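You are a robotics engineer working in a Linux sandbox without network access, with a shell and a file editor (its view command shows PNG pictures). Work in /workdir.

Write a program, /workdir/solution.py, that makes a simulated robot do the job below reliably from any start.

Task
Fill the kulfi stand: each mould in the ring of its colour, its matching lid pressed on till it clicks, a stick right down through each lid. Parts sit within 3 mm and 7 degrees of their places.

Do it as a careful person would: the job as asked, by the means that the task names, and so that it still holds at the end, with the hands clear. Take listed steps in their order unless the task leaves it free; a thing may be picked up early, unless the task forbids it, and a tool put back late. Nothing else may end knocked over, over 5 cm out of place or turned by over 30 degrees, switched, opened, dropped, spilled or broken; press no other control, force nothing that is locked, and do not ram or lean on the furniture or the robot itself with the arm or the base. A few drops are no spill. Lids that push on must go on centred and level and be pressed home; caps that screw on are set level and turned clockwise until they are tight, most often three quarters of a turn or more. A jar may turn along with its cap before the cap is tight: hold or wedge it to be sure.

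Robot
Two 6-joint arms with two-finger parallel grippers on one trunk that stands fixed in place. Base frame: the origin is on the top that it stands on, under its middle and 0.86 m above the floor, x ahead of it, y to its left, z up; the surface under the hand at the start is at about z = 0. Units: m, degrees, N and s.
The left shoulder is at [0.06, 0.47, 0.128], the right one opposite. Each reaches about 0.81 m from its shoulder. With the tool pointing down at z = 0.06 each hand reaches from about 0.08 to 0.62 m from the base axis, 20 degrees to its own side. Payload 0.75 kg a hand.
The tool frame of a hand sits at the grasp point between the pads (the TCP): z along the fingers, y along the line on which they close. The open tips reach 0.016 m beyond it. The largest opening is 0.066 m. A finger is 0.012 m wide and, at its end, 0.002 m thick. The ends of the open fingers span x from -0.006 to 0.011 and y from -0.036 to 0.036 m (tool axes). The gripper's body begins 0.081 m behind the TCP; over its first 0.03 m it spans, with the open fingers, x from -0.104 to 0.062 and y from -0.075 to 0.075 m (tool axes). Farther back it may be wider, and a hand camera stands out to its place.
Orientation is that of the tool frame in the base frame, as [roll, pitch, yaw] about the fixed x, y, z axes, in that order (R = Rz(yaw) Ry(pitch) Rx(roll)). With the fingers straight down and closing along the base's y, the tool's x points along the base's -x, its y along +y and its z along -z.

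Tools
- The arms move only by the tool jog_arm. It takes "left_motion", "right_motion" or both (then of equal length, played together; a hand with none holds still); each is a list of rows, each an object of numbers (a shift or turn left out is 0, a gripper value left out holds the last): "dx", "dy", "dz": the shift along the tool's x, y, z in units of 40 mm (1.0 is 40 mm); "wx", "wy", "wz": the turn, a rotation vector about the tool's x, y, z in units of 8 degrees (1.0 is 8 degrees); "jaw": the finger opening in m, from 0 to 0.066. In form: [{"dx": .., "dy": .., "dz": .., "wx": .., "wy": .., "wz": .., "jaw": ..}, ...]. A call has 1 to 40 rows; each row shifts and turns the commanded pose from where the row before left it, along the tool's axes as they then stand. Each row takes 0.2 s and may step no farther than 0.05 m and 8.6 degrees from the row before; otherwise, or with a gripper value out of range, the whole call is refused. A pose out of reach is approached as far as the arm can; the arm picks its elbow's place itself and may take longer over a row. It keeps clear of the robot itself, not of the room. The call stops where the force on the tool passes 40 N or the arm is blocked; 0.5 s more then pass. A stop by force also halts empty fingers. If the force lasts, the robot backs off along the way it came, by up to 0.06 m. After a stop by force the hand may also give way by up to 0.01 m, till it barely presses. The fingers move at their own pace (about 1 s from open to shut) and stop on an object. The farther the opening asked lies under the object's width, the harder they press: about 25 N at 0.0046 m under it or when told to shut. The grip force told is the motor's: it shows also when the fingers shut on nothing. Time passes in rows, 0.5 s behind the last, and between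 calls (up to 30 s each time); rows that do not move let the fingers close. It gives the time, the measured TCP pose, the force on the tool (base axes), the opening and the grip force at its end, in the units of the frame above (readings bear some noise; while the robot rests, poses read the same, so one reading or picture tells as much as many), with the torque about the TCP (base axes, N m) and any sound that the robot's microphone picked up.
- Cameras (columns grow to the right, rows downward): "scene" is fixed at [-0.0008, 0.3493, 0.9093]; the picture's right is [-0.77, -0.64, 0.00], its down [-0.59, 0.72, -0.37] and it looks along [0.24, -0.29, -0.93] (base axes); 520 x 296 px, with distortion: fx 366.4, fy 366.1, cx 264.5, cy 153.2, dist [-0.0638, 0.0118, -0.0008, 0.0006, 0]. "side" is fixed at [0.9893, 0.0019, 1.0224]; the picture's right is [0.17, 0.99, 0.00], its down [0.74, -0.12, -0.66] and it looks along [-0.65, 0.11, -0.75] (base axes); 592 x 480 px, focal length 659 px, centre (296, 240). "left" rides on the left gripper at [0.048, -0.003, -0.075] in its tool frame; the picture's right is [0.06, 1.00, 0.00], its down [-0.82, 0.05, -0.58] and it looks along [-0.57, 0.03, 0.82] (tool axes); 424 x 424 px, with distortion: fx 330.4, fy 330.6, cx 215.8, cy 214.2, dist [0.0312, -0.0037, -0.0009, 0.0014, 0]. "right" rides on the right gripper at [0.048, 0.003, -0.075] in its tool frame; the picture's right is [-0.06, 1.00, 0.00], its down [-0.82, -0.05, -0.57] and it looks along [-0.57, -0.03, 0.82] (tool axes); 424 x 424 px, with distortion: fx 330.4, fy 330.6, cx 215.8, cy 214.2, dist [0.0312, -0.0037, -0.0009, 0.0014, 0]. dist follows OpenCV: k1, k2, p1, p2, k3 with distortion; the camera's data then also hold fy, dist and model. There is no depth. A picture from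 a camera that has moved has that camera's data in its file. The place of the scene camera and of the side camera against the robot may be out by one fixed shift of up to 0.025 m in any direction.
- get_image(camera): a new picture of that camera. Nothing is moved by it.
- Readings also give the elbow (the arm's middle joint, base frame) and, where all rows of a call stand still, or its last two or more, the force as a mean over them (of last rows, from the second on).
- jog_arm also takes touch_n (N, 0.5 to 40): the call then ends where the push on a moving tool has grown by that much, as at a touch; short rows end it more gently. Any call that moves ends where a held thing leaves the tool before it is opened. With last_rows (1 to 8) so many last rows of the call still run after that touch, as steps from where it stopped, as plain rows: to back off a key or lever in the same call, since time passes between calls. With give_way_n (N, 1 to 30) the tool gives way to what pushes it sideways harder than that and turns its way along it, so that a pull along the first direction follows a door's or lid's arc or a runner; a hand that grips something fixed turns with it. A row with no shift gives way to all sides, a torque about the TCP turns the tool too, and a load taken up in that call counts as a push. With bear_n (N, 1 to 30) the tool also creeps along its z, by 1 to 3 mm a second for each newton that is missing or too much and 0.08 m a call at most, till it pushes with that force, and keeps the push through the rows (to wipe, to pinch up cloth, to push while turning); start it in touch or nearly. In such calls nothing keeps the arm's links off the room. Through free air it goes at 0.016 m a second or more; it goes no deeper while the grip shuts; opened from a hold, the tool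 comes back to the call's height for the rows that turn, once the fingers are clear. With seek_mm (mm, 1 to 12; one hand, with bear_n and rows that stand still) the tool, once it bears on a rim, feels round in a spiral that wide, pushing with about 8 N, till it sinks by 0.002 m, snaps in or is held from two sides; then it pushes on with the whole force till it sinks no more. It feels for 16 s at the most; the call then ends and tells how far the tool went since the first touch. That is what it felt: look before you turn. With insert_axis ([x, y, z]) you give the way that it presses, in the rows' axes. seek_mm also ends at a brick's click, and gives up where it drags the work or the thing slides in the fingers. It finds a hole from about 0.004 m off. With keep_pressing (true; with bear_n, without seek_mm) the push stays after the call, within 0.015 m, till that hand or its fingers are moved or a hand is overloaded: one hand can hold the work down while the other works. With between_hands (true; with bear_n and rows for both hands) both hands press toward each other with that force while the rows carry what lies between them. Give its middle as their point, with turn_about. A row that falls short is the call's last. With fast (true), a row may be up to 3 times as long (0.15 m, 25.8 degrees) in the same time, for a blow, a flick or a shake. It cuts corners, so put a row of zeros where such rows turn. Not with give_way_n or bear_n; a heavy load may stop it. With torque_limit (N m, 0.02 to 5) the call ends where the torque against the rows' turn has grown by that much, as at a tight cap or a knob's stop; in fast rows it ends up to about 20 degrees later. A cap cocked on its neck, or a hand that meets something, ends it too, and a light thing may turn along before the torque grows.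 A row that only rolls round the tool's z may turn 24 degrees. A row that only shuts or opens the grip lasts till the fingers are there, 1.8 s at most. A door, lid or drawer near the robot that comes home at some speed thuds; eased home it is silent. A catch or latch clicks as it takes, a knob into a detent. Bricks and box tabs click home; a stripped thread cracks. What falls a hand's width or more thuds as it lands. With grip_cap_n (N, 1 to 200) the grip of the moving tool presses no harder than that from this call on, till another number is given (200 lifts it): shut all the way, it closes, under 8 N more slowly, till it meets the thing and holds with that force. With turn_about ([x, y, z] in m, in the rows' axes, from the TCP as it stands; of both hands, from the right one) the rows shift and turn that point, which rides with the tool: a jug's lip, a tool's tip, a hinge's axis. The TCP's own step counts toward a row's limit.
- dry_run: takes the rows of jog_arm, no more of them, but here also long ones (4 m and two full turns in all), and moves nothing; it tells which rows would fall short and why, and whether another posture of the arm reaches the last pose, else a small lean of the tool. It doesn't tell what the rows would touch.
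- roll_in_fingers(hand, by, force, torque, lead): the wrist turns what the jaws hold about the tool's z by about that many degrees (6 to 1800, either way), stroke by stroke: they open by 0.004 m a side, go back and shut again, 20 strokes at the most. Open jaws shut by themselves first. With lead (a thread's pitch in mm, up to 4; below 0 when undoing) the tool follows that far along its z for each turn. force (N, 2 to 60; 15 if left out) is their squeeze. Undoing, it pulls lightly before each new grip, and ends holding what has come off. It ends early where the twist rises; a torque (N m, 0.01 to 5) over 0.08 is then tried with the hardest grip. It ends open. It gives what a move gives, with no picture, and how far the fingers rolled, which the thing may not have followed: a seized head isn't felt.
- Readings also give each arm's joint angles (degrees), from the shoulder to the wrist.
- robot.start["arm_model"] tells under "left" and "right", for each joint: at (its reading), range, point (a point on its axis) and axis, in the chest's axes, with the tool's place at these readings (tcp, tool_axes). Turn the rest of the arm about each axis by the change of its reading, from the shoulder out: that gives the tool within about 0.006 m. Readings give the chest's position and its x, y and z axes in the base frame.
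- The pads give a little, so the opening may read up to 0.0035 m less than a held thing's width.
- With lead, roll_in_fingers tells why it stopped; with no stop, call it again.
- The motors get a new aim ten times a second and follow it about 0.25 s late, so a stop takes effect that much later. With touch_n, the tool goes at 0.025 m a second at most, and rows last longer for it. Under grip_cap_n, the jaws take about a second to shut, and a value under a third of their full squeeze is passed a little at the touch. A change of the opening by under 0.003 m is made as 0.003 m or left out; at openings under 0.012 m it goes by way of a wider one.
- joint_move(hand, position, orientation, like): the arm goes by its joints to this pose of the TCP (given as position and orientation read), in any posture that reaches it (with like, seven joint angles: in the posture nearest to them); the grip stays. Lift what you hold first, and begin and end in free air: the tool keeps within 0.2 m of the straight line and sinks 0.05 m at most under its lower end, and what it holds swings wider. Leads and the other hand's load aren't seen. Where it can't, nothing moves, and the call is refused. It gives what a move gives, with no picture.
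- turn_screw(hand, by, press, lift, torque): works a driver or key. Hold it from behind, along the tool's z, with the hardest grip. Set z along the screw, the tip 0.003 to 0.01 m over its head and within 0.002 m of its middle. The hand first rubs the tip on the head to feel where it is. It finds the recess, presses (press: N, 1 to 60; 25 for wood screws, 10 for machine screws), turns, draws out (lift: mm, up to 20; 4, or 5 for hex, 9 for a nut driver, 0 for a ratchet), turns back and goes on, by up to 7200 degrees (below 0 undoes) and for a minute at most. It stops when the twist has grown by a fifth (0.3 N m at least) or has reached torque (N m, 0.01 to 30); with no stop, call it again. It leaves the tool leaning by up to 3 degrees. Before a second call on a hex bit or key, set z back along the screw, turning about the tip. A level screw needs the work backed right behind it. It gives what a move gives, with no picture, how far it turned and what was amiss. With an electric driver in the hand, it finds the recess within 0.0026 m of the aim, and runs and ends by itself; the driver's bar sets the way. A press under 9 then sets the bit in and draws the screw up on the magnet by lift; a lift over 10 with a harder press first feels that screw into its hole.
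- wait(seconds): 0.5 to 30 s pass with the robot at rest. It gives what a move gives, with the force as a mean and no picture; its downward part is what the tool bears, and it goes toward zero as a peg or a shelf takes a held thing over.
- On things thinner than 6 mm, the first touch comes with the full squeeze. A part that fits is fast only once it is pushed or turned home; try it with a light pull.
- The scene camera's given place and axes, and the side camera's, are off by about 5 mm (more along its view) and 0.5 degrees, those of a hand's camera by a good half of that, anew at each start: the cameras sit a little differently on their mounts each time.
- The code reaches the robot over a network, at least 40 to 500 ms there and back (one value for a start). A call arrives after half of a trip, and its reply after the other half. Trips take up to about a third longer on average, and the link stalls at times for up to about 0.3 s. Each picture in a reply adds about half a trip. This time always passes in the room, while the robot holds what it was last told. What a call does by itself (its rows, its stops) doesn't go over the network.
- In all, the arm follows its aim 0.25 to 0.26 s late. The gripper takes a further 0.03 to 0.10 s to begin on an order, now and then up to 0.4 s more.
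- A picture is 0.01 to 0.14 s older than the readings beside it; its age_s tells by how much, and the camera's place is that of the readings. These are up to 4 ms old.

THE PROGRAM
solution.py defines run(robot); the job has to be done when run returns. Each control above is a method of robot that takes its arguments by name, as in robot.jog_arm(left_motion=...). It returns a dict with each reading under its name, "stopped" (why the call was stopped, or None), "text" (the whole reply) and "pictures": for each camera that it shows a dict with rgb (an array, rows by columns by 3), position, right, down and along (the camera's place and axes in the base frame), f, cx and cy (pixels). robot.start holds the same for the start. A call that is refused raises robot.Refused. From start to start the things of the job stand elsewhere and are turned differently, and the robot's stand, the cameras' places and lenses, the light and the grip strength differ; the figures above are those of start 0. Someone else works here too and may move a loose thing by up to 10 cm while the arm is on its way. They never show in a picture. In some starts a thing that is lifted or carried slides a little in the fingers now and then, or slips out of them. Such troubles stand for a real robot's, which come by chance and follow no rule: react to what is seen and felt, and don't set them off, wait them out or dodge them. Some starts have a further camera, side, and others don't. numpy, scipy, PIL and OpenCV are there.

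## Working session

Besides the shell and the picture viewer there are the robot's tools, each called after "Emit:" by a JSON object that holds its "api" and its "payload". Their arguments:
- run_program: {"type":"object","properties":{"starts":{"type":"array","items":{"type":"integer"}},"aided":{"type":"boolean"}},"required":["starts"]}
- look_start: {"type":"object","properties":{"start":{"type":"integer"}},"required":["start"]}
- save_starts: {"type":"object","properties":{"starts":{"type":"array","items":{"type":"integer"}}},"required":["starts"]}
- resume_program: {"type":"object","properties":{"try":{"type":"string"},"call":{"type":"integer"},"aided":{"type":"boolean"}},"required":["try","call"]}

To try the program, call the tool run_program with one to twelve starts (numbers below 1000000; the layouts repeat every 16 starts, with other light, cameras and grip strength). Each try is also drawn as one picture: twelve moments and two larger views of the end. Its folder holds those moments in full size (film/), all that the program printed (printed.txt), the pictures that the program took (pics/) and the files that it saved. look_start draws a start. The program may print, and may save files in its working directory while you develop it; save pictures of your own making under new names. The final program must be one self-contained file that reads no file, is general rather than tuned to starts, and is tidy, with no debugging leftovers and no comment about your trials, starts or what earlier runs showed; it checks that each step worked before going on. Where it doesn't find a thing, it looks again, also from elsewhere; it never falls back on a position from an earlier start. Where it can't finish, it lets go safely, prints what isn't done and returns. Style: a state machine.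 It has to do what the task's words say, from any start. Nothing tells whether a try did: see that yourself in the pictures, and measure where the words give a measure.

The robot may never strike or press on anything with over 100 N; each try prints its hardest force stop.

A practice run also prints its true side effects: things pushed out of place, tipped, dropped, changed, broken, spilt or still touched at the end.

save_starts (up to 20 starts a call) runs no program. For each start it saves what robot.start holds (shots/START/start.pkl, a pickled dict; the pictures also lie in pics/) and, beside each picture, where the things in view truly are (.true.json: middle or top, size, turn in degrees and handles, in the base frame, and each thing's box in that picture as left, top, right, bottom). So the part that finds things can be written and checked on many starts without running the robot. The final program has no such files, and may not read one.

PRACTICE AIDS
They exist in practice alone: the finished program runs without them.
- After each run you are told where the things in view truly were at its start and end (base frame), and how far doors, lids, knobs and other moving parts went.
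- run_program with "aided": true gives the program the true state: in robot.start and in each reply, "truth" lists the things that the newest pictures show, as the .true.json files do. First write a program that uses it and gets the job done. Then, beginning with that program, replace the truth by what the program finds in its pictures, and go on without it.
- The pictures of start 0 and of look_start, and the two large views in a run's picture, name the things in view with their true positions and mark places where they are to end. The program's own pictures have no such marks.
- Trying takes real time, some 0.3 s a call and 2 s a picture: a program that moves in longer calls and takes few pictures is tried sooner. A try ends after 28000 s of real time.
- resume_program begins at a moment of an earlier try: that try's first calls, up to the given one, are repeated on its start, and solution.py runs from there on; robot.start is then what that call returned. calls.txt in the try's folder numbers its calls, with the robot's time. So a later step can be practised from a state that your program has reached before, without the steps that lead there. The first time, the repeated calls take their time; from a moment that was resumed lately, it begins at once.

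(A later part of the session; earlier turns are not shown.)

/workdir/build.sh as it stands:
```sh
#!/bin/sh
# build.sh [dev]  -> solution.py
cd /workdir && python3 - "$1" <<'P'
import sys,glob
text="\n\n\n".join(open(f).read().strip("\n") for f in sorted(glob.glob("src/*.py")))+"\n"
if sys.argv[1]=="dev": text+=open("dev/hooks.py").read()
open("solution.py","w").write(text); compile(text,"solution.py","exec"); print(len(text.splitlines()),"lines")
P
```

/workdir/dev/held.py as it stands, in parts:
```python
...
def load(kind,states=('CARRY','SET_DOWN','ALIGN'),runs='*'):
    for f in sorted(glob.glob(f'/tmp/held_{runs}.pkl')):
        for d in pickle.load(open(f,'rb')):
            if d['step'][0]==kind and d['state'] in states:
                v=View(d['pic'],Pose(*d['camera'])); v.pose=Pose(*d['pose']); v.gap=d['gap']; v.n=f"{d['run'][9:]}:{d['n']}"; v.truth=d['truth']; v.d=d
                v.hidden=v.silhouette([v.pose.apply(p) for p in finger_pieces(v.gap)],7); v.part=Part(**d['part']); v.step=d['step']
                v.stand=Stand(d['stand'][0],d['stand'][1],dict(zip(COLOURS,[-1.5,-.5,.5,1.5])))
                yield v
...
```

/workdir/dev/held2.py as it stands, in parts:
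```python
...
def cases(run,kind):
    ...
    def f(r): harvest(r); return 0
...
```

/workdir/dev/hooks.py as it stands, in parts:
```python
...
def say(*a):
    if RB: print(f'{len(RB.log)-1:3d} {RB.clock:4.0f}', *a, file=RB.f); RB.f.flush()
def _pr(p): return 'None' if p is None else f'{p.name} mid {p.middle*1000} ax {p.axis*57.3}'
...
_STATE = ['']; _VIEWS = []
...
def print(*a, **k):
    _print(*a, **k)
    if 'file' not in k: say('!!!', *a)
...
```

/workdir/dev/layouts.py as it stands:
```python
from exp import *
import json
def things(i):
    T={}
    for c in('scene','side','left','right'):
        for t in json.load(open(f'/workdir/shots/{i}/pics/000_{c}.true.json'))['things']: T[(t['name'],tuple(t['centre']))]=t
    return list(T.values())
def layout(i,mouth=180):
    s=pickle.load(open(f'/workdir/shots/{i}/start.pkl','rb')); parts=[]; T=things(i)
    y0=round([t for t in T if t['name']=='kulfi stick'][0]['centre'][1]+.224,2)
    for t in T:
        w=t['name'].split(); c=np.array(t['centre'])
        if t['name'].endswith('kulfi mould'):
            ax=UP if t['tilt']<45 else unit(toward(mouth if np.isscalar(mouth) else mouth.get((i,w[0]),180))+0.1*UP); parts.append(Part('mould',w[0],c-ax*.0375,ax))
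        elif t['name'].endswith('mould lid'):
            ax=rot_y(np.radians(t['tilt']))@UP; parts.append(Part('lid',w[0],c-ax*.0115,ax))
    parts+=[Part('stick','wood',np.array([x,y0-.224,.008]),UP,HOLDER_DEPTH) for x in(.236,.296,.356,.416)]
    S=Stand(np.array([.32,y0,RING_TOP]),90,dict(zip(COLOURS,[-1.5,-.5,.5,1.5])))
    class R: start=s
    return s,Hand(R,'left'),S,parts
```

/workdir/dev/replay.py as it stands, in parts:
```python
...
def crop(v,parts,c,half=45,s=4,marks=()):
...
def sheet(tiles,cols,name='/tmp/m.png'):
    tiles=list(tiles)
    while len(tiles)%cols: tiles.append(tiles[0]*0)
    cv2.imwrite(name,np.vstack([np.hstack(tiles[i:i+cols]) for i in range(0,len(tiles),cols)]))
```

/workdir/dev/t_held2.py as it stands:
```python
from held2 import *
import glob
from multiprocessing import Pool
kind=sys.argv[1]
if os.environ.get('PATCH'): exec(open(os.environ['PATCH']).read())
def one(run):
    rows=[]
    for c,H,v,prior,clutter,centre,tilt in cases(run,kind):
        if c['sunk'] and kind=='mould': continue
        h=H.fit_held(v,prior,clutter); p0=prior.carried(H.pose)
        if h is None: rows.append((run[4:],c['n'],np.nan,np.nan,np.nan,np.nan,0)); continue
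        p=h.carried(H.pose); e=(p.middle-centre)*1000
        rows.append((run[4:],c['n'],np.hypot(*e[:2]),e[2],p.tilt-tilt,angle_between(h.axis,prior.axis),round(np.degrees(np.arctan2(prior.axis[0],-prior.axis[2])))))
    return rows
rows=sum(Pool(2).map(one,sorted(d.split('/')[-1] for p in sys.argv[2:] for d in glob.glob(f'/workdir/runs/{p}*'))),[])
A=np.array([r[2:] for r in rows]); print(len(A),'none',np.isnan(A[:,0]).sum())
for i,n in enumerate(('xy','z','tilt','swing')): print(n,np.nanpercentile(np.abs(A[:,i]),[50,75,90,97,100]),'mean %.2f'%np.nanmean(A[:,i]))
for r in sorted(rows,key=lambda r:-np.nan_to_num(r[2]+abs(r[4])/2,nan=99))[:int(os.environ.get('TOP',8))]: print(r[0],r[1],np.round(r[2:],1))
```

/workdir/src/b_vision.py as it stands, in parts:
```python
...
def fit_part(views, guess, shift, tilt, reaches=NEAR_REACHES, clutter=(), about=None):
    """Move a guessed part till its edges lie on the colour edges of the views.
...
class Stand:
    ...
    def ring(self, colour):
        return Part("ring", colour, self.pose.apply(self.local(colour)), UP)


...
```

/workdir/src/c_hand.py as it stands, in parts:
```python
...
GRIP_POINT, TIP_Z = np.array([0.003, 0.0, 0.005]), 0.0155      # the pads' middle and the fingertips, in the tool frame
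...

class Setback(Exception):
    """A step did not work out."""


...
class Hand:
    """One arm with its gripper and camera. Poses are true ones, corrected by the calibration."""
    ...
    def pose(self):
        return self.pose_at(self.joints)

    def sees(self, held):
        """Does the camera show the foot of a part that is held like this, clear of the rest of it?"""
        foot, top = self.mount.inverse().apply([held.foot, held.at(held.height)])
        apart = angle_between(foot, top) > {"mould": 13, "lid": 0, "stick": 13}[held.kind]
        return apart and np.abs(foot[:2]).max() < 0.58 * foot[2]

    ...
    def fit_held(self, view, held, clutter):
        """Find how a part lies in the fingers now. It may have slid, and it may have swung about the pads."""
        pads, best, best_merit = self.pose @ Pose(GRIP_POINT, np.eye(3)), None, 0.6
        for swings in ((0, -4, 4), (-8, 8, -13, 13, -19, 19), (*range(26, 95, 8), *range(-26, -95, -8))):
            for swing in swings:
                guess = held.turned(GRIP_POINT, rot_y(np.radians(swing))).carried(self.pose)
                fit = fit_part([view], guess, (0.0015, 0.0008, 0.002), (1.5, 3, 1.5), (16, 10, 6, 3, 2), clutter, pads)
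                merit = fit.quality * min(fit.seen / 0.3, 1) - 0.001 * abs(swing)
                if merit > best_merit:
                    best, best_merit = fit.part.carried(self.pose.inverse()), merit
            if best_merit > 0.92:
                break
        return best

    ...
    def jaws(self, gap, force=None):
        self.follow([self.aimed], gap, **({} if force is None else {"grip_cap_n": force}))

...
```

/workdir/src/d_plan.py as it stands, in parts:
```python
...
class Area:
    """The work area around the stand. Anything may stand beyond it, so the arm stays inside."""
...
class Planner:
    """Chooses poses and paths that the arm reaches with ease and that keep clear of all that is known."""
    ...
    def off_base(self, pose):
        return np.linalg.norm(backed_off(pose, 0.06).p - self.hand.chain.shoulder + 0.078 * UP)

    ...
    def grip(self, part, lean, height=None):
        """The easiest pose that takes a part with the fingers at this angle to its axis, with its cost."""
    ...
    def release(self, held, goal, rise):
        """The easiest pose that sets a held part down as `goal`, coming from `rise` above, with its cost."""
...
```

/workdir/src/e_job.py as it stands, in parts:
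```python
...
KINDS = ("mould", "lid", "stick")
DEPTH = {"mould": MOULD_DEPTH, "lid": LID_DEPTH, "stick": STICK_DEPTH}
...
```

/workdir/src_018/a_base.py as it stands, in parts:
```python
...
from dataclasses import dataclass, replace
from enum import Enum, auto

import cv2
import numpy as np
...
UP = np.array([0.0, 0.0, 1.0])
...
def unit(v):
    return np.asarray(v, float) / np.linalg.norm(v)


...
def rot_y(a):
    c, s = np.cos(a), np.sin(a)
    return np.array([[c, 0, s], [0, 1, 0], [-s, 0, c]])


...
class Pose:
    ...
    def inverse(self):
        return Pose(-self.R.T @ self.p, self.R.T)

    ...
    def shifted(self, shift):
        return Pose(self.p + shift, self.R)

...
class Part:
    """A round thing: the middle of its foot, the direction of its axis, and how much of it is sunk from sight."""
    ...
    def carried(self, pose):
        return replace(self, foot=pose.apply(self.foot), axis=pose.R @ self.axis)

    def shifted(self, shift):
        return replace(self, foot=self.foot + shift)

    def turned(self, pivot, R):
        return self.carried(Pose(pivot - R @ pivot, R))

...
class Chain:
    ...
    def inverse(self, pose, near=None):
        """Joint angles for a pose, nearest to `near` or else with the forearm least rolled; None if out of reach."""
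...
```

```bash
cd /workdir; python3 - <<'P'
def sub(f, a, b):
    s=open(f).read(); assert s.count(a)==1, (f, s.count(a), a); open(f,'w').write(s.replace(a,b))
H='src/c_hand.py'
sub(H,"- 0.001 * abs(swing)","- 0.05 * bool(swing) - 0.001 * abs(swing)")
sub(H,"best_merit > 0.92","best_merit > 0.87")
sub(H,"np.eye(3)), None, 0.6","np.eye(3)), None, 0.55")
P
cat > dev/inject.py <<'P'

# ---- practice only: let one part of each kind fall while it is carried, to exercise the recovery
_rng = np.random.default_rng(); _DROP = {k: int(_rng.integers(0, 4)) for k in KINDS}; _SEEN = Counter()
_glide = Hand.glide
def _glide_drop(h, path, jaw=None, **o):
    held = JOB.held if JOB else None
    if held is not None and _STATE[0] == 'carry' and len(path) > 8 and not JOB.spot:
        _SEEN[held.kind] += 1
        if _SEEN[held.kind] - 1 == _DROP[held.kind]:
            n = 1 + int(_rng.uniform(0, 0.8) * len(path))
            _glide(h, path[:n]); say('INJECT drop of', _pr(held.carried(h.pose)))
            h.jaws(h.gap + 0.008); h.jaws(0.0)
            raise Setback('the held thing left the tool')
    return _glide(h, path, jaw, **o)
Hand.glide = _glide_drop
P
sed -i 's|^if sys.argv\[1\]=="dev": text+=open("dev/hooks.py").read()|if sys.argv[1]: text+=open("dev/hooks.py").read()\nif sys.argv[1] not in ("","dev"): text+=open(f"dev/{sys.argv[1]}.py").read()|' build.sh; cd dev; TOP=4 python3 t_held2.py mould 018 020; cd ..; ./build.sh inject
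```

```text
161 none 2
xy [1.08 1.52 1.93 2.5  3.61] mean 1.16
z [0.51 1.   1.57 2.08 3.14] mean -0.39
tilt [0.45 0.68 1.13 1.46 2.55] mean 0.24
swing [0.63 1.02 1.71 2.15 3.36] mean 0.84
start25 92 [nan nan nan nan  0.]
start25 94 [nan nan nan nan  0.]
start24 74 [   3.6   -0.4   -2.6    3.1 -120. ]
start30 101 [ 3.3 -1.7  1.4  1.8 55. ]
1679 lines
```

```bash
cd /workdir/dev; cat > /tmp/t.py <<'P'
import sys; sys.path.insert(0,'/workdir/dev')
from held2 import *
tiles=[]
for c,H,v,prior,clutter,centre,tilt in cases('018_start25','mould'):
    if c['n'] in (79,92,94):
        p=prior.carried(H.pose); print(c['n'],(centre-p.middle)*1000,tilt,p.tilt, H.pose.inverse().R@(centre-p.middle)*1000)
        pads=H.pose@Pose(GRIP_POINT,np.eye(3)); f=fit_part([v],p,(0.0015,0.0008,0.002),(1.5,3,1.5),(16,10,6,3,2),clutter,pads); print(f.seen,f.quality)
        tiles.append(crop(v,[(p,(255,255,255)),(f.part,(0,0,255))],p.middle,half=130,s=2))
sheet(tiles,3)
P
python3 /tmp/t.py
```

```text
79 [ 1.01  0.1  -1.7 ] 1 0.031795697563896864 [-0.42  0.93  1.7 ]
0.51 0.8921568627450981
92 [ 0.39 -0.53  7.3 ] 10 4.293526990418236 [-0.1   0.08 -7.33]
0.305 0.0
94 [-0.44 -0.09  7.39] 11 4.63317009393306 [ 0.72 -0.48 -7.36]
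0.27 0.0
```

View /tmp/m.png

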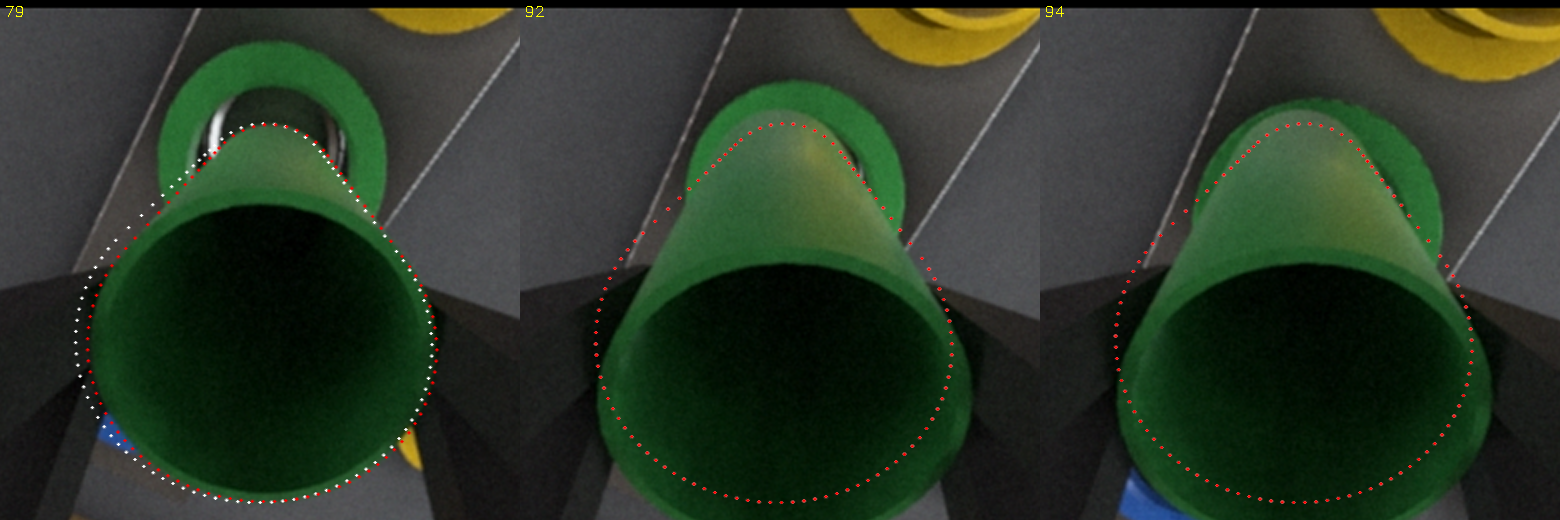

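```bash
cd /workdir; python3 - <<'P'
def sub(f, a, b):
    s=open(f).read(); assert s.count(a)==1, (f, s.count(a), a); open(f,'w').write(s.replace(a,b))
sub('dev/t_held2.py',"        h=H.fit_held(v,prior,clutter);","""        if os.environ.get('PERT'):
            rng=np.random.default_rng(c['n']); 
            if rng.random()>0.4: continue
            a=rng.uniform(0,6.28); prior=prior.turned(GRIP_POINT,rot_y(np.radians(rng.normal(0,6)))).shifted(rng.uniform(.003,.008)*np.array([np.sin(a),0,np.cos(a)]))
        h=H.fit_held(v,prior,clutter);""")
P
cd dev; for k in mould lid stick; do echo == $k; TOP=0 PERT=1 python3 t_held2.py $k 020 | head -4; done; cd ..; python3 - <<'P'
def sub(f, a, b):
    s=open(f).read(); assert s.count(a)==1, (f, s.count(a), a); open(f,'w').write(s.replace(a,b))
H='src/c_hand.py'
sub(H,'''        for swings in ((0, -4, 4), (-8, 8, -13, 13, -19, 19), (*range(26, 95, 8), *range(-26, -95, -8))):
            for swing in swings:
                guess = held.turned(GRIP_POINT, rot_y(np.radians(swing))).carried(self.pose)
''','''        for swings, slides in SLIPS:
            for swing, (x, z) in product(swings, slides):
                guess = held.turned(GRIP_POINT, rot_y(np.radians(swing))).shifted([x, 0, z]).carried(self.pose)
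''')
sub(H,"- 0.05 * bool(swing) - 0.001 * abs(swing)","- 0.05 * any((swing, x, z)) - 0.001 * abs(swing)")
sub(H,'''

class Setback''','''
# How a held part is sought, round by round: swung about the pads, and slid along the tool's x and z.
SLIPS = (((0, -4, 4), [(0, 0)]),
         ((-8, 8, -13, 13, -19, 19), [(0, 0)]),
         ((0, -8, 8), [(0, -0.006), (0, 0.006), (-0.005, 0), (0.005, 0)]),
         ((*range(26, 95, 8), *range(-26, -95, -8)), [(0, 0)]))


class Setback''')
sub('src/a_base.py','from enum import Enum, auto\n','from enum import Enum, auto\nfrom itertools import product\n')
P
cd dev; for k in mould lid stick; do echo == $k new; TOP=0 PERT=1 python3 t_held2.py $k 020 | head -4; done
```

```text
== mould
25 none 1
xy [0.96 1.31 1.63 2.25 3.43] mean 1.04
z [0.47 0.9  2.32 2.78 3.15] mean -0.20
tilt [0.55 0.76 1.05 2.23 4.39] mean 0.52
== lid
22 none 1
xy [0.49 0.81 1.24 2.12 2.24] mean 0.66
z [1.77 2.21 2.3  5.33 5.47] mean 1.90
tilt [ 0.45  0.65  1.95 13.22 13.63] mean 1.41
== stick
25 none 0
xy [1.98 2.72 3.63 4.21 4.45] mean 2.01
z [3.1  4.11 4.94 5.48 6.41] mean -0.08
tilt [0.75 1.51 1.98 3.19 3.89] mean 0.90
== mould new
25 none 0
xy [0.9  1.4  1.61 2.58 3.43] mean 1.06
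z [0.38 0.86 2.32 2.77 3.15] mean -0.22
tilt [0.56 0.65 0.95 2.02 4.39] mean 0.40
== lid new
22 none 0
xy [0.48 0.65 0.85 1.05 1.24] mean 0.49
z [1.59 1.95 2.21 2.27 2.3 ] mean 1.53
tilt [0.46 0.61 0.72 1.24 1.95] mean 0.05
== stick new
25 none 0
xy [1.63 2.31 2.99 3.68 4.45] mean 1.69
z [2.77 3.52 4.71 5.02 5.12] mean 0.05
tilt [0.53 1.1  1.88 2.27 2.92] mean 0.63
```

```bash
cd /workdir; ./build.sh inject
```

```text
1686 lines
```

Emit:
{"api": "run_program", "payload": {"starts": [17,20,23,28,31], "aided": true}}

```text
start 17: the program ran to its end; ended at 1433 s after 733 calls; force stops 0; side effects: none; picture: runs/021_start17/film.png
truly, at the start (base frame, m): red kulfi mould middle [0.184, 0.134, 0.046], turned -109.0 degrees; kulfi stick middle [0.236, -0.025, 0.062], turned -90.0 degrees; yellow kulfi mould middle [0.22, 0.335, 0.046], turned -90.0 degrees; kulfi stick middle [0.296, -0.024, 0.062], turned -90.0 degrees; green kulfi mould middle [0.22, 0.065, 0.046], turned -90.0 degrees; kulfi stick middle [0.356, -0.024, 0.062], turned -90.0 degrees; blue kulfi mould middle [0.22, 0.245, 0.046], turned -90.0 degrees; kulfi stick middle [0.416, -0.024, 0.062], turned -90.0 degrees; red mould lid middle [0.368, 0.439, 0.02], turned -80.0 degrees; yellow mould lid middle [0.422, 0.049, 0.02], turned 76.0 degrees; green mould lid middle [0.265, 0.415, 0.02], turned -90.0 degrees; blue mould lid middle [0.482, 0.277, 0.018], turned 76.0 degrees; kulfi stand middle [0.32, 0.2, 0.032], turned -90.0 degrees; coconut scraper crank middle [0.46, -0.177, 0.11], turned to 0.0 degrees (shut 0.0, open 360.0); grey parts board middle [0.325, 0.2, 0.024], turned -90.0 degrees; coconut half middle [0.24, -0.24, 0.025], turned -90.0 degrees
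truly, at the end (base frame, m): red kulfi mould middle [0.321, 0.303, 0.055], turned -70.0 degrees; kulfi stick middle [0.321, 0.166, 0.08], turned -63.0 degrees; yellow kulfi mould middle [0.32, 0.234, 0.055], turned -110.0 degrees; kulfi stick middle [0.32, 0.234, 0.08], turned -67.0 degrees; green kulfi mould middle [0.32, 0.166, 0.055], turned 98.0 degrees; kulfi stick middle [0.32, 0.303, 0.08], turned -69.0 degrees; blue kulfi mould middle [0.319, 0.099, 0.055], turned -102.0 degrees; kulfi stick middle [0.399, 0.196, 0.013], turned -178.0 degrees; red mould lid middle [0.321, 0.303, 0.095], turned -96.0 degrees; yellow mould lid middle [0.32, 0.234, 0.095], turned 94.0 degrees; green mould lid middle [0.32, 0.166, 0.095], turned -111.0 degrees; blue mould lid middle [0.382, 0.1, 0.02], turned 99.0 degrees; spice box lid middle [0.3, -0.53, 0.072], turned -90.0 degrees; kulfi stand middle [0.32, 0.2, 0.032], turned -90.0 degrees; grey parts board middle [0.325, 0.2, 0.024], turned -90.0 degrees; round spice box middle [0.3, -0.53, 0.028], turned -90.0 degrees
truly, parts that move: coconut scraper crank turns from 0 (shut) to 360 (open) degrees: 0 at the start, 0 to 0 on the way, 0 at the end; lime press lever turns from 0 (shut) to 100 (open) degrees: 100 at the start, 100 to 100 on the way, 100 at the end; coffee mill crank turns from 0 (shut) to 360 (open) degrees: 0 at the start, 0 to 0 on the way, 0 at the end
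carry: the held thing left the tool
carry: the held thing left the tool
grip: the blue lid is not between the fingers
grip: the blue lid is not between the fingers
grip: the blue lid is not between the fingers
grip: the blue lid is not between the fingers
grip: the blue lid is not between the fingers
grip: the blue lid is not between the fingers
grip: the blue lid is not between the fingers
grip: the blue lid is not between the fingers
carry: the held thing left the tool
Not done: the lid at the blue ring, the stick at the blue ring

start 20: the program ran to its end; ended at 696 s after 402 calls; force stops 0; side effects: none; picture: runs/021_start20/film.png
truly, at the start (base frame, m): red kulfi mould middle [0.176, 0.132, 0.046], turned 48.0 degrees; kulfi stick middle [0.236, -0.024, 0.062], turned -90.0 degrees; yellow kulfi mould middle [0.236, 0.31, 0.046], turned -9.0 degrees; kulfi stick middle [0.296, -0.024, 0.062], turned -90.0 degrees; green kulfi mould middle [0.233, 0.038, 0.046], turned -87.0 degrees; kulfi stick middle [0.356, -0.024, 0.062], turned -90.0 degrees; blue kulfi mould middle [0.198, 0.221, 0.046], turned 170.0 degrees; kulfi stick middle [0.416, -0.025, 0.062], turned -90.0 degrees; red mould lid middle [0.355, 0.415, 0.02], turned -90.0 degrees; yellow mould lid middle [0.452, 0.082, 0.02], turned 77.0 degrees; green mould lid middle [0.265, 0.415, 0.02], turned -90.0 degrees; blue mould lid middle [0.442, 0.286, 0.02], turned 105.0 degrees; coconut scraper crank middle [0.46, -0.177, 0.11], turned to 0.0 degrees (shut 0.0, open 360.0); grey parts board middle [0.325, 0.2, 0.024], turned -90.0 degrees; coconut half middle [0.24, -0.24, 0.025], turned -90.0 degrees; kulfi stand middle [0.32, 0.2, 0.032], turned -90.0 degrees
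truly, at the end (base frame, m): red kulfi mould middle [0.32, 0.302, 0.055], turned 80.0 degrees; kulfi stick middle [0.32, 0.097, 0.08], turned -67.0 degrees; yellow kulfi mould middle [0.32, 0.234, 0.055], turned -18.0 degrees; kulfi stick middle [0.319, 0.166, 0.08], turned -74.0 degrees; green kulfi mould middle [0.319, 0.166, 0.055], turned -85.0 degrees; kulfi stick middle [0.321, 0.234, 0.08], turned -68.0 degrees; blue kulfi mould middle [0.32, 0.097, 0.055], turned 163.0 degrees; kulfi stick middle [0.321, 0.302, 0.08], turned -121.0 degrees; red mould lid middle [0.32, 0.302, 0.095], turned -111.0 degrees; yellow mould lid middle [0.32, 0.234, 0.095], turned -172.0 degrees; green mould lid middle [0.319, 0.166, 0.095], turned -114.0 degrees; blue mould lid middle [0.32, 0.097, 0.095], turned -122.0 degrees; spice box lid middle [0.3, -0.53, 0.072], turned -90.0 degrees; kulfi stand middle [0.32, 0.2, 0.032], turned -90.0 degrees; grey parts board middle [0.325, 0.2, 0.024], turned -90.0 degrees; round spice box middle [0.3, -0.53, 0.028], turned -90.0 degrees
truly, parts that move: coconut scraper crank turns from 0 (shut) to 360 (open) degrees: 0 at the start, 0 to 0 on the way, 0 at the end; lime press lever turns from 0 (shut) to 100 (open) degrees: 100 at the start, 100 to 100 on the way, 100 at the end; coffee mill crank turns from 0 (shut) to 360 (open) degrees: 0 at the start, 0 to 0 on the way, 0 at the end
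carry: the held thing left the tool
carry: the held thing left the tool
The stand is filled.

start 23: the program ran to its end; ended at 1517 s after 674 calls; force stops 0; side effects: none; picture: runs/021_start23/film.png
truly, at the start (base frame, m): red kulfi mould middle [0.12, 0.07, 0.018], turned 85.0 degrees; kulfi stick middle [0.236, -0.074, 0.062], turned -90.0 degrees; yellow kulfi mould middle [0.12, 0.344, 0.018], turned 83.0 degrees; kulfi stick middle [0.296, -0.074, 0.062], turned -90.0 degrees; green kulfi mould middle [0.188, -0.046, 0.046], turned 9.0 degrees; kulfi stick middle [0.356, -0.074, 0.062], turned -90.0 degrees; blue kulfi mould middle [0.208, 0.219, 0.046], turned -147.0 degrees; kulfi stick middle [0.416, -0.075, 0.062], turned -90.0 degrees; red mould lid middle [0.355, 0.365, 0.02], turned -90.0 degrees; yellow mould lid middle [0.45, 0.038, 0.02], turned -159.0 degrees; green mould lid middle [0.265, 0.365, 0.02], turned -90.0 degrees; blue mould lid middle [0.438, 0.268, 0.02], turned -173.0 degrees; grey parts board middle [0.325, 0.15, 0.024], turned -90.0 degrees; kulfi stand middle [0.32, 0.15, 0.032], turned -90.0 degrees; coconut scraper crank middle [0.46, -0.227, 0.11], turned to 0.0 degrees (shut 0.0, open 360.0); coffee mill crank middle [0.58, -0.01, 0.114], turned to 0.0 degrees (shut 0.0, open 360.0)
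truly, at the end (base frame, m): red kulfi mould middle [0.321, 0.251, 0.055], turned -126.0 degrees; kulfi stick middle [0.236, -0.074, 0.062], turned -90.0 degrees; yellow kulfi mould middle [0.257, 0.085, 0.027], turned 8.0 degrees; kulfi stick middle [0.321, 0.049, 0.08], turned -66.0 degrees; green kulfi mould middle [0.32, 0.115, 0.055], turned 11.0 degrees; kulfi stick middle [0.32, 0.115, 0.08], turned 71.0 degrees; blue kulfi mould middle [0.321, 0.049, 0.055], turned -148.0 degrees; kulfi stick middle [0.32, 0.252, 0.08], turned 55.0 degrees; red mould lid middle [0.321, 0.251, 0.095], turned -118.0 degrees; yellow mould lid middle [0.45, 0.038, 0.02], turned -159.0 degrees; green mould lid middle [0.32, 0.115, 0.095], turned -124.0 degrees; blue mould lid middle [0.321, 0.049, 0.095], turned 3.0 degrees; kulfi stand middle [0.32, 0.15, 0.032], turned -90.0 degrees; spice box lid middle [0.3, -0.58, 0.072], turned -90.0 degrees; grey parts board middle [0.325, 0.15, 0.024], turned -90.0 degrees; round spice box middle [0.3, -0.58, 0.028], turned -90.0 degrees
truly, parts that move: coconut scraper crank turns from 0 (shut) to 360 (open) degrees: 0 at the start, 0 to 0 on the way, 0 at the end; coffee mill crank turns from 0 (shut) to 360 (open) degrees: 0 at the start, 0 to 0 on the way, 0 at the end; lime press lever turns from 0 (shut) to 100 (open) degrees: 100 at the start, 100 to 100 on the way, 100 at the end
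approach: the yellow mould cannot be reached
approach: the yellow mould cannot be reached
approach: the yellow mould cannot be reached
approach: the yellow mould cannot be reached
approach: the yellow mould cannot be reached
approach: the yellow mould cannot be reached
approach: the yellow mould cannot be reached
approach: the yellow mould cannot be reached
carry: the held thing left the tool
carry: the held thing left the tool
Not done: the mould at the yellow ring, the lid at the yellow ring, the stick at the yellow ring

start 28: the program ran to its end; ended at 1013 s after 523 calls; force stops 0; side effects: none; picture: runs/021_start28/film.png
truly, at the start (base frame, m): red kulfi mould middle [0.208, 0.129, 0.046], turned -111.0 degrees; kulfi stick middle [0.236, -0.024, 0.062], turned -90.0 degrees; yellow kulfi mould middle [0.192, 0.347, 0.046], turned 50.0 degrees; kulfi stick middle [0.296, -0.024, 0.062], turned -90.0 degrees; green kulfi mould middle [0.179, 0.015, 0.046], turned -108.0 degrees; kulfi stick middle [0.356, -0.024, 0.062], turned -90.0 degrees; blue kulfi mould middle [0.22, 0.245, 0.046], turned -90.0 degrees; kulfi stick middle [0.416, -0.025, 0.062], turned -90.0 degrees; red mould lid middle [0.355, 0.415, 0.02], turned -90.0 degrees; yellow mould lid middle [0.456, 0.095, 0.02], turned 115.0 degrees; green mould lid middle [0.265, 0.415, 0.02], turned -90.0 degrees; blue mould lid middle [0.41, 0.309, 0.02], turned 93.0 degrees; spice box lid middle [0.3, -0.53, 0.072], turned -90.0 degrees; round spice box middle [0.3, -0.53, 0.028], turned -90.0 degrees; kulfi stand middle [0.32, 0.2, 0.032], turned -90.0 degrees; peanut meal bowl middle [0.2, -0.34, 0.019], turned -90.0 degrees
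truly, at the end (base frame, m): red kulfi mould middle [0.321, 0.302, 0.055], turned -72.0 degrees; kulfi stick middle [0.32, 0.099, 0.08], turned -73.0 degrees; yellow kulfi mould middle [0.32, 0.235, 0.055], turned 42.0 degrees; kulfi stick middle [0.32, 0.235, 0.08], turned -68.0 degrees; green kulfi mould middle [0.321, 0.165, 0.055], turned -99.0 degrees; kulfi stick middle [0.372, 0.134, 0.041], turned -91.0 degrees; blue kulfi mould middle [0.32, 0.098, 0.055], turned -91.0 degrees; kulfi stick middle [0.321, 0.302, 0.08], turned -116.0 degrees; red mould lid middle [0.321, 0.302, 0.095], turned -114.0 degrees; yellow mould lid middle [0.32, 0.235, 0.095], turned -157.0 degrees; green mould lid middle [0.345, 0.211, 0.075], turned 53.0 degrees; blue mould lid middle [0.32, 0.098, 0.095], turned 173.0 degrees; spice box lid middle [0.3, -0.53, 0.072], turned -90.0 degrees; kulfi stand middle [0.32, 0.2, 0.032], turned -90.0 degrees; grey parts board middle [0.325, 0.2, 0.024], turned -90.0 degrees; round spice box middle [0.3, -0.53, 0.028], turned -90.0 degrees
truly, parts that move: coffee mill crank turns from 0 (shut) to 360 (open) degrees: 0 at the start, 0 to 0 on the way, 0 at the end; coconut scraper crank turns from 0 (shut) to 360 (open) degrees: 0 at the start, 0 to 0 on the way, 0 at the end
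carry: the held thing left the tool
carry: the held thing left the tool
grip: something is in the way of the green lid
carry: the held thing left the tool
Not done: the lid at the green ring, the stick at the green ring

start 31: the program ran to its end; ended at 1664 s after 699 calls; force stops 0; side effects: none; picture: runs/021_start31/film.png
truly, at the start (base frame, m): red kulfi mould middle [0.22, 0.155, 0.046], turned -90.0 degrees; kulfi stick middle [0.236, -0.024, 0.062], turned -90.0 degrees; yellow kulfi mould middle [0.188, 0.341, 0.046], turned -137.0 degrees; kulfi stick middle [0.296, -0.024, 0.062], turned -90.0 degrees; green kulfi mould middle [0.181, 0.056, 0.046], turned 46.0 degrees; kulfi stick middle [0.356, -0.024, 0.062], turned -90.0 degrees; blue kulfi mould middle [0.136, 0.244, 0.019], turned 80.0 degrees; kulfi stick middle [0.416, -0.024, 0.062], turned -90.0 degrees; red mould lid middle [0.37, 0.397, 0.02], turned 165.0 degrees; yellow mould lid middle [0.491, 0.055, 0.016], turned -95.0 degrees; green mould lid middle [0.265, 0.415, 0.02], turned -90.0 degrees; blue mould lid middle [0.44, 0.309, 0.02], turned -128.0 degrees; coconut scraper crank middle [0.46, -0.177, 0.11], turned to 0.0 degrees (shut 0.0, open 360.0); grey parts board middle [0.325, 0.2, 0.024], turned -90.0 degrees; kulfi stand middle [0.32, 0.2, 0.032], turned -90.0 degrees; coconut half middle [0.24, -0.24, 0.025], turned -90.0 degrees
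truly, at the end (base frame, m): red kulfi mould middle [0.321, 0.302, 0.055], turned -63.0 degrees; kulfi stick middle [0.32, 0.166, 0.08], turned -73.0 degrees; yellow kulfi mould middle [0.32, 0.234, 0.055], turned -154.0 degrees; kulfi stick middle [0.32, 0.235, 0.08], turned -68.0 degrees; green kulfi mould middle [0.321, 0.166, 0.055], turned -30.0 degrees; kulfi stick middle [0.193, 0.251, 0.012], turned -125.0 degrees; blue kulfi mould middle [0.32, 0.098, 0.055], turned -132.0 degrees; kulfi stick middle [0.321, 0.302, 0.08], turned 34.0 degrees; red mould lid middle [0.321, 0.302, 0.095], turned 146.0 degrees; yellow mould lid middle [0.32, 0.234, 0.095], turned 54.0 degrees; green mould lid middle [0.321, 0.166, 0.095], turned -131.0 degrees; blue mould lid middle [0.367, 0.139, 0.02], turned -144.0 degrees; spice box lid middle [0.3, -0.53, 0.072], turned -90.0 degrees; kulfi stand middle [0.32, 0.2, 0.032], turned -90.0 degrees; grey parts board middle [0.325, 0.2, 0.024], turned -90.0 degrees; round spice box middle [0.3, -0.53, 0.028], turned -90.0 degrees
truly, parts that move: coconut scraper crank turns from 0 (shut) to 360 (open) degrees: 0 at the start, 0 to 0 on the way, 0 at the end; lime press lever turns from 0 (shut) to 100 (open) degrees: 100 at the start, 100 to 100 on the way, 100 at the end; coffee mill crank turns from 0 (shut) to 360 (open) degrees: 0 at the start, 0 to 0 on the way, 0 at the end
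carry: the held thing left the tool
carry: the held thing left the tool
grip: the blue lid is not between the fingers
grip: the blue lid is not between the fingers
grip: the blue lid is not between the fingers
grip: the blue lid is not between the fingers
grip: the blue lid is not between the fingers
grip: the blue lid is not between the fingers
grip: the blue lid is not between the fingers
grip: the blue lid is not between the fingers
carry: the held thing left the tool
Not done: the lid at the blue ring, the stick at the blue ring
```

```bash
cd /workdir; grep -E "INJECT|APPROACH \('mould|SET_DOWN \('mould', 'yellow|loose .* mould" runs/021_start23/log.txt | cut -c1-150 | head -24; echo; for s in 17 20 28 31; do grep -E "INJECT" runs/021_start$s/log.txt | cut -c1-130; done; python3 - <<'P'
import pickle
for s in (17,28,31):
    log=pickle.load(open(f'/workdir/runs/021_start{s}/log.pkl','rb')); T={}
    for n,k,r in log[-40:]:
        for t in r.get('truth',[]):
            if 'mould lid' in t['name'] or 'stick' in t['name'] and t['tilt']>10: T[t['name']]=(t['centre'],t['tilt'])
    print(s,{k:v for k,v in T.items() if v[1]>5})
P
```

```text
 19   46   loose blue mould mid [201.3 217.7  46.5] ax [-0.4 -0.3 57.3] | err [-0.  -0.   0.5] tilt 1/0
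 19   46   loose green mould mid [179.9 -47.4  45.4] ax [-0.4  0.3 57.3] | err [-0.2 -0.2 -0.6] tilt 0/0
 19   46   loose yellow mould mid [114.3 343.6  17.6] ax [-57.1   3.    3.6] | err [ 0.4  0.4 -0.4] tilt 86/85
 19   46   loose red mould mid [113.   69.8  18.2] ax [-57.1  -1.3   4. ] | err [0.4 0.7 0.2] tilt 86/85
 19   46 APPROACH ('mould', 'green') 1
 39   91 APPROACH ('mould', 'blue') 1
 59  126 APPROACH ('mould', 'red') 1
 80  175 APPROACH ('mould', 'yellow') 1
104  213 SET_DOWN ('mould', 'yellow') 1
134  275   loose yellow mould mid [249.7  83.7  26.6] ax [-18.3 -54.    5.3] | err [ 0.   0.3 -0.4] tilt 85/85
134  275 APPROACH ('mould', 'yellow') 2
163  345   loose yellow mould mid [249.7  83.6  26.6] ax [-18.3 -54.1   4.9] | err [ 0.   0.2 -0.4] tilt 85/85
163  345 APPROACH ('mould', 'yellow') 3
192  417   loose yellow mould mid [249.8  83.8  26.8] ax [-18.2 -54.1   5. ] | err [ 0.1  0.3 -0.2] tilt 85/85
192  417 APPROACH ('mould', 'yellow') 4
221  487   loose yellow mould mid [249.7  83.7  26.9] ax [-18.4 -54.    5.3] | err [ 0.   0.2 -0.1] tilt 85/85
221  487 APPROACH ('mould', 'yellow') 5
250  558   loose yellow mould mid [249.7  83.7  26.8] ax [-18.3 -54.1   5.1] | err [-0.   0.2 -0.2] tilt 85/85
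250  558 APPROACH ('mould', 'yellow') 6
279  629   loose yellow mould mid [249.7  83.8  26.7] ax [-18.3 -54.1   5.1] | err [ 0.   0.3 -0.3] tilt 85/85
279  629 APPROACH ('mould', 'yellow') 7
308  700   loose yellow mould mid [249.7  83.6  26.7] ax [-18.3 -54.    5.6] | err [ 0.   0.1 -0.3] tilt 84/85
308  700 APPROACH ('mould', 'yellow') 8
337  770   loose yellow mould mid [249.6  83.6  26.6] ax [-18.3 -54.1   5.1] | err [-0.1  0.2 -0.4] tilt 85/85

 68  122 INJECT drop of green mould mid [289.4 130.1 128.9] ax [-0.1  0.1 57.3]
235  413 INJECT drop of blue lid mid [414.5 176.4 124.1] ax [ 0.6 36.3 44.3]
573 1139 INJECT drop of stick mid [355.6 245.7 169. ] ax [-0.8 -3.5 57.2]
 48   96 INJECT drop of yellow mould mid [314.1 251.9 150.1] ax [-0.1  0.1 57.3]
231  400 INJECT drop of blue lid mid [355.6 117.9 141.7] ax [-5.5 -0.3 57. ]
 71  125 INJECT drop of green mould mid [317.2 161.6 131.7] ax [-0.1 -0.1 57.3]
190  329 INJECT drop of green lid mid [321.1 181.1 146.8] ax [-0.1  0.1 57.3]
422  817 INJECT drop of stick mid [350.6 138.4 184.4] ax [ 0.2  0.8 57.3]
 71  147 INJECT drop of green mould mid [301.7 146.8 131.1] ax [ 0.  -0.1 57.3]
242  523 INJECT drop of blue lid mid [342.5 121.8 141.1] ax [-2.4  0.5 57.2]
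599 1440 INJECT drop of stick mid [340.3 194.1 188.7] ax [ 0.1  0.3 57.3]
17 {'kulfi stick': ([0.399, 0.196, 0.013], 87), 'blue mould lid': ([0.382, 0.1, 0.02], 180)}
28 {'kulfi stick': ([0.372, 0.134, 0.041], 53), 'green mould lid': ([0.345, 0.211, 0.075], 112)}
31 {'kulfi stick': ([0.193, 0.251, 0.012], 85), 'blue mould lid': ([0.367, 0.139, 0.02], 180)}
```

View /workdir/runs/021_start23/film.png

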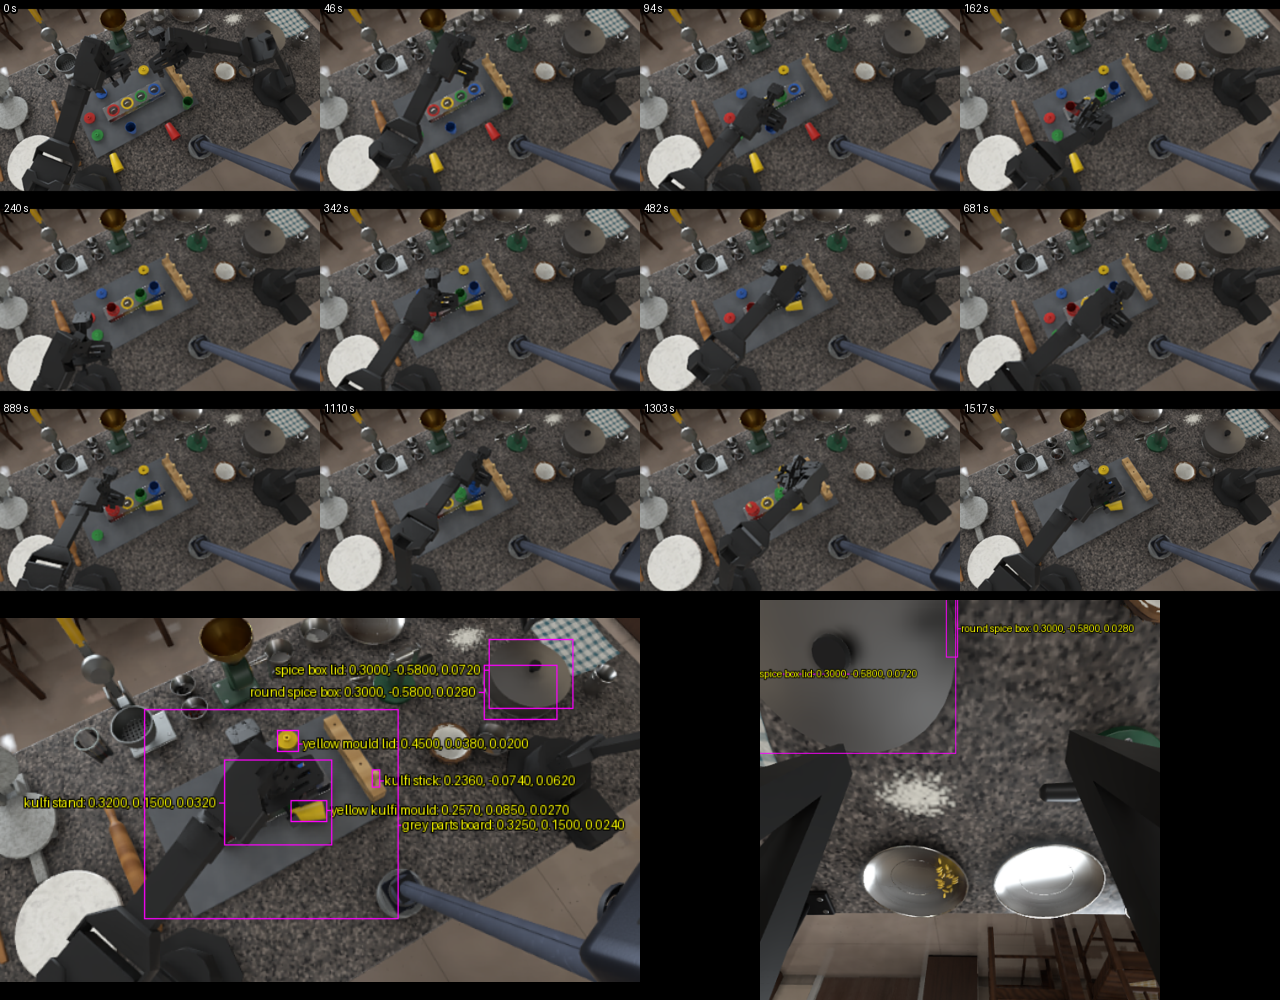

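```bash
cd /workdir; awk '$1>=80 && $1<=110' runs/021_start23/log.txt | grep -v dry_run | cut -c1-190; cat > /tmp/t.py <<'P'
import sys; sys.path.insert(0,'/workdir/dev')
from layouts import *
Hand.reaches=lambda s,p: True
s,H,S,parts=layout(7); A=Area(S); print(S.centre)
holders=[replace(p,kind='holder',sunk=0.) for p in parts if p.kind=='stick']
seated=[Part('mould',c,S.ring(c).foot*[1,1,0]+.0175*UP,UP) for c in ('red','green','blue')]
others=[q for q in parts if q.kind!='mould']+seated+holders
Pl=Planner(H,A,others); goal=Part('mould','yellow',S.ring('yellow').foot*[1,1,0]+.0175*UP,UP,DEPTH['mould'])
ax=unit([-57.1,3,4.6]); p=Part('mould','yellow',np.array([.1143,.3436,.018])-ax*.0375,ax)
for lean in range(-100,101,10):
    c,g=Pl.grip(p,lean)
    if g is not None: print(lean,round(c,1),g.R[:,2],round(Pl.release(p.carried(g.inverse()),goal,.0625)[0],1),H.sees(p.carried(g.inverse())), round(Pl.off_base(g),3))
P
python3 /tmp/t.py
```

```text
 80  175     fit red mould mid [313.9 249.6  55.2] ax [ 0.1 -0.5 57.3] moved [ 0.5 -0.6  0.2] seen 0.51 q 1.00 | err [-0.5 -0.6  0.2] tilt 1/0
 80  175 APPROACH ('mould', 'yellow') 1
 95  196      mv 48 [158.7 320.6  91.4] hd -4 ln -14 lead [ 0.7  0.9 -1. ] F [-0.4  0.7  2. ] gap 65.9 q [55, -13, 134, 1, 77, 50]
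 96  196     still True [57.9 96.9  4.5]
 96  196     fit yellow mould mid [113.9 344.   17.4] ax [-57.    3.3   4.5] moved [-0.4  0.4 -0.2] seen 0.60 q 0.58 | err [-0.   0.8 -0.6] tilt 85/85
 96  196 TAKE ('mould', 'yellow') 1
 97  198      mv 5 [150.2 333.1  51.5] hd -4 ln -14 lead [ 0.1 -0.3 -0.6] F [-0.3  0.4  1.9] gap 65.9 q 
 98  198     still True [56.7 93.  14. ]
 99  200      mv 2 [148.2 335.2  44.9] hd -4 ln -14 lead [ 0.4 -0.4 -1.5] F [0.5 0.2 1.9] gap 65.9 q 
100  202      mv 7 [142.3 339.1  25.5] hd -4 ln -14 lead [ 1.3  0.7 -0.9] F [ 0.6 -0.4  1.9] gap 65.9 q 
100  202     lowered: miss [-1.3 -1.8  0.9] F [ 0.6 -0.4  1.9]
101  205      mv 1 [141.1 339.6  23.8] hd -4 ln -14 lead [ 2.  -0.4  1.2] F [ 0.7 -2.6  2. ] gap 31.4 q 
101  205 CARRY ('mould', 'yellow') 1
102  207      mv 6 [140.9 337.9  72.8] hd -4 ln -14 lead [ 3.3 -2.9  6.2] F [ 0.1 -0.2 -2.9] gap 31.4 q 
103  213      mv 29 [226.  126.4  54.8] hd 65 ln -23 lead [ 0.  -2.1  2.7] F [0.  0.2 0.6] gap 31.4 q [74, 0, 142, 72, -21, 51]
104  213     held yellow mould mid [218.4  98.9  48.9] ax [-29.2 -49.    5.4] lean 98.9 slid [0.  1.  1.6] seen 0.40 q 0.95 n3 | err [ 1.6  0.3 -3.1] tilt 85/84
104  213 SET_DOWN ('mould', 'yellow') 1
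105  215      mv 3 [226.  127.3  45.7] hd 66 ln -23 lead [-1.1 -2.2  1.9] F [0.9 0.9 1.6] gap 31.4 q 
105  215     lowered: miss [ 0.9  1.5 -0.8] F [0.9 0.9 1.6]
106  216      mv 1 [225.8 127.   46. ] hd 66 ln -23 lead [ 1.2 -3.1  5.5] F [ 0.3 -1.   0.9] gap 31.4 q 
107  218      mv 1 [226.1 128.2  45.3] hd 66 ln -23 lead [ 0.9 -4.3  6.1] F [-0.5  0.3 -0.1] gap 65.9 q 
108  220      mv 4 [206.7 150.8  72.8] hd 66 ln -22 lead [-0.3 -2.1  5.2] F [ 0.5 -2.8 -1.4] gap 65.9 q 
108  220 SURVEY ('mould', 'yellow') 1
109  227      mv 31 [245.6 118.7 258.2] hd 25 ln -8 lead [1.2 0.2 5.8] F [-2.7  4.6 -2.8] gap 65.9 q [58, 8, 74, 8, 96, 82]
[0.32 0.15 0.06]
```

```bash
cd /workdir; cat dev/slides.py; python3 dev/slides.py 020 021 | tail -15; grep -l "left the tool" runs/0[01]*/log.txt runs/020*/log.txt 2>/dev/null | head; grep -h "stopped" runs/0[12]*/log.txt | sed 's/.*(left hand): //; s/;.*//' | cut -c1-80 | sort | uniq -c
```

```text
"""Held parts whose measured slide (less the fit's error against the truth) or swing is large."""
import sys,re,glob,numpy as np
n=0
for pat in sys.argv[1:]:
  for f in sorted(glob.glob(f'/workdir/runs/{pat}*/log.txt')):
    first=None
    for l in open(f):
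        if ' TAKE ' in l: first=None; n+=1
        m=re.search(r"held (.*) mid.*lean (\S+) slid \[(.*?)\] seen (\S+) q (\S+).*err \[(.*)\] tilt (\d+)/(\d+)",l)
        if 'held None' in l: print(f.split('/')[3],l.strip()[:150])
        if not m: continue
        s=np.array(m[3].split(),float); e=np.linalg.norm(np.array(m[6].split(),float)); first=float(m[2]) if first is None else first
        if e<2.5 and (np.linalg.norm(s)>3.5 or (int(m[8])>3 and first==float(m[2]))): print(f.split('/')[3],l[:9],m[1],'lean',m[2],'slid',s,'err %.1f'%e,'tilt',m[7],m[8])
print(n,'grips')
020_start14 337  595  stick lean -18.7 slid [ 0.6  0.3 -1.7] err 1.2 tilt 4 4
020_start16 169  175  yellow mould lean 100.7 slid [-0.3  0.6  1.4] err 1.2 tilt 86 85
020_start16 210  270  yellow mould lean 56.8 slid [-0.6  0.6  3.6] err 1.8 tilt 2 1
020_start16 212  273  yellow mould lean 56.6 slid [-0.6  0.6  3.4] err 1.7 tilt 0 1
021_start17 206  360  green lid lean 0.0 slid [-0.2  0.4  3.6] err 1.4 tilt 0 1
021_start17 208  364  green lid lean -0.2 slid [-0.2  0.3  3.5] err 1.5 tilt 0 1
021_start31 133  304  blue mould lean 56.3 slid [-0.6  0.1  3.8] err 1.8 tilt 2 1
182 grips
runs/011_start1/log.txt
runs/016_start3/log.txt
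     67 the force on the tool changed by as much as was asked
      2 the force on the tool passed its limit at 40 N (the readings are from after the 
      2 the force on the tool passed its limit at 43 N (the readings are from after the 
      2 the force on the tool passed its limit at 46 N (the readings are from after the 
      2 the force on the tool passed its limit at 50 N (the readings are from after the 
      4 the held thing left the tool
```

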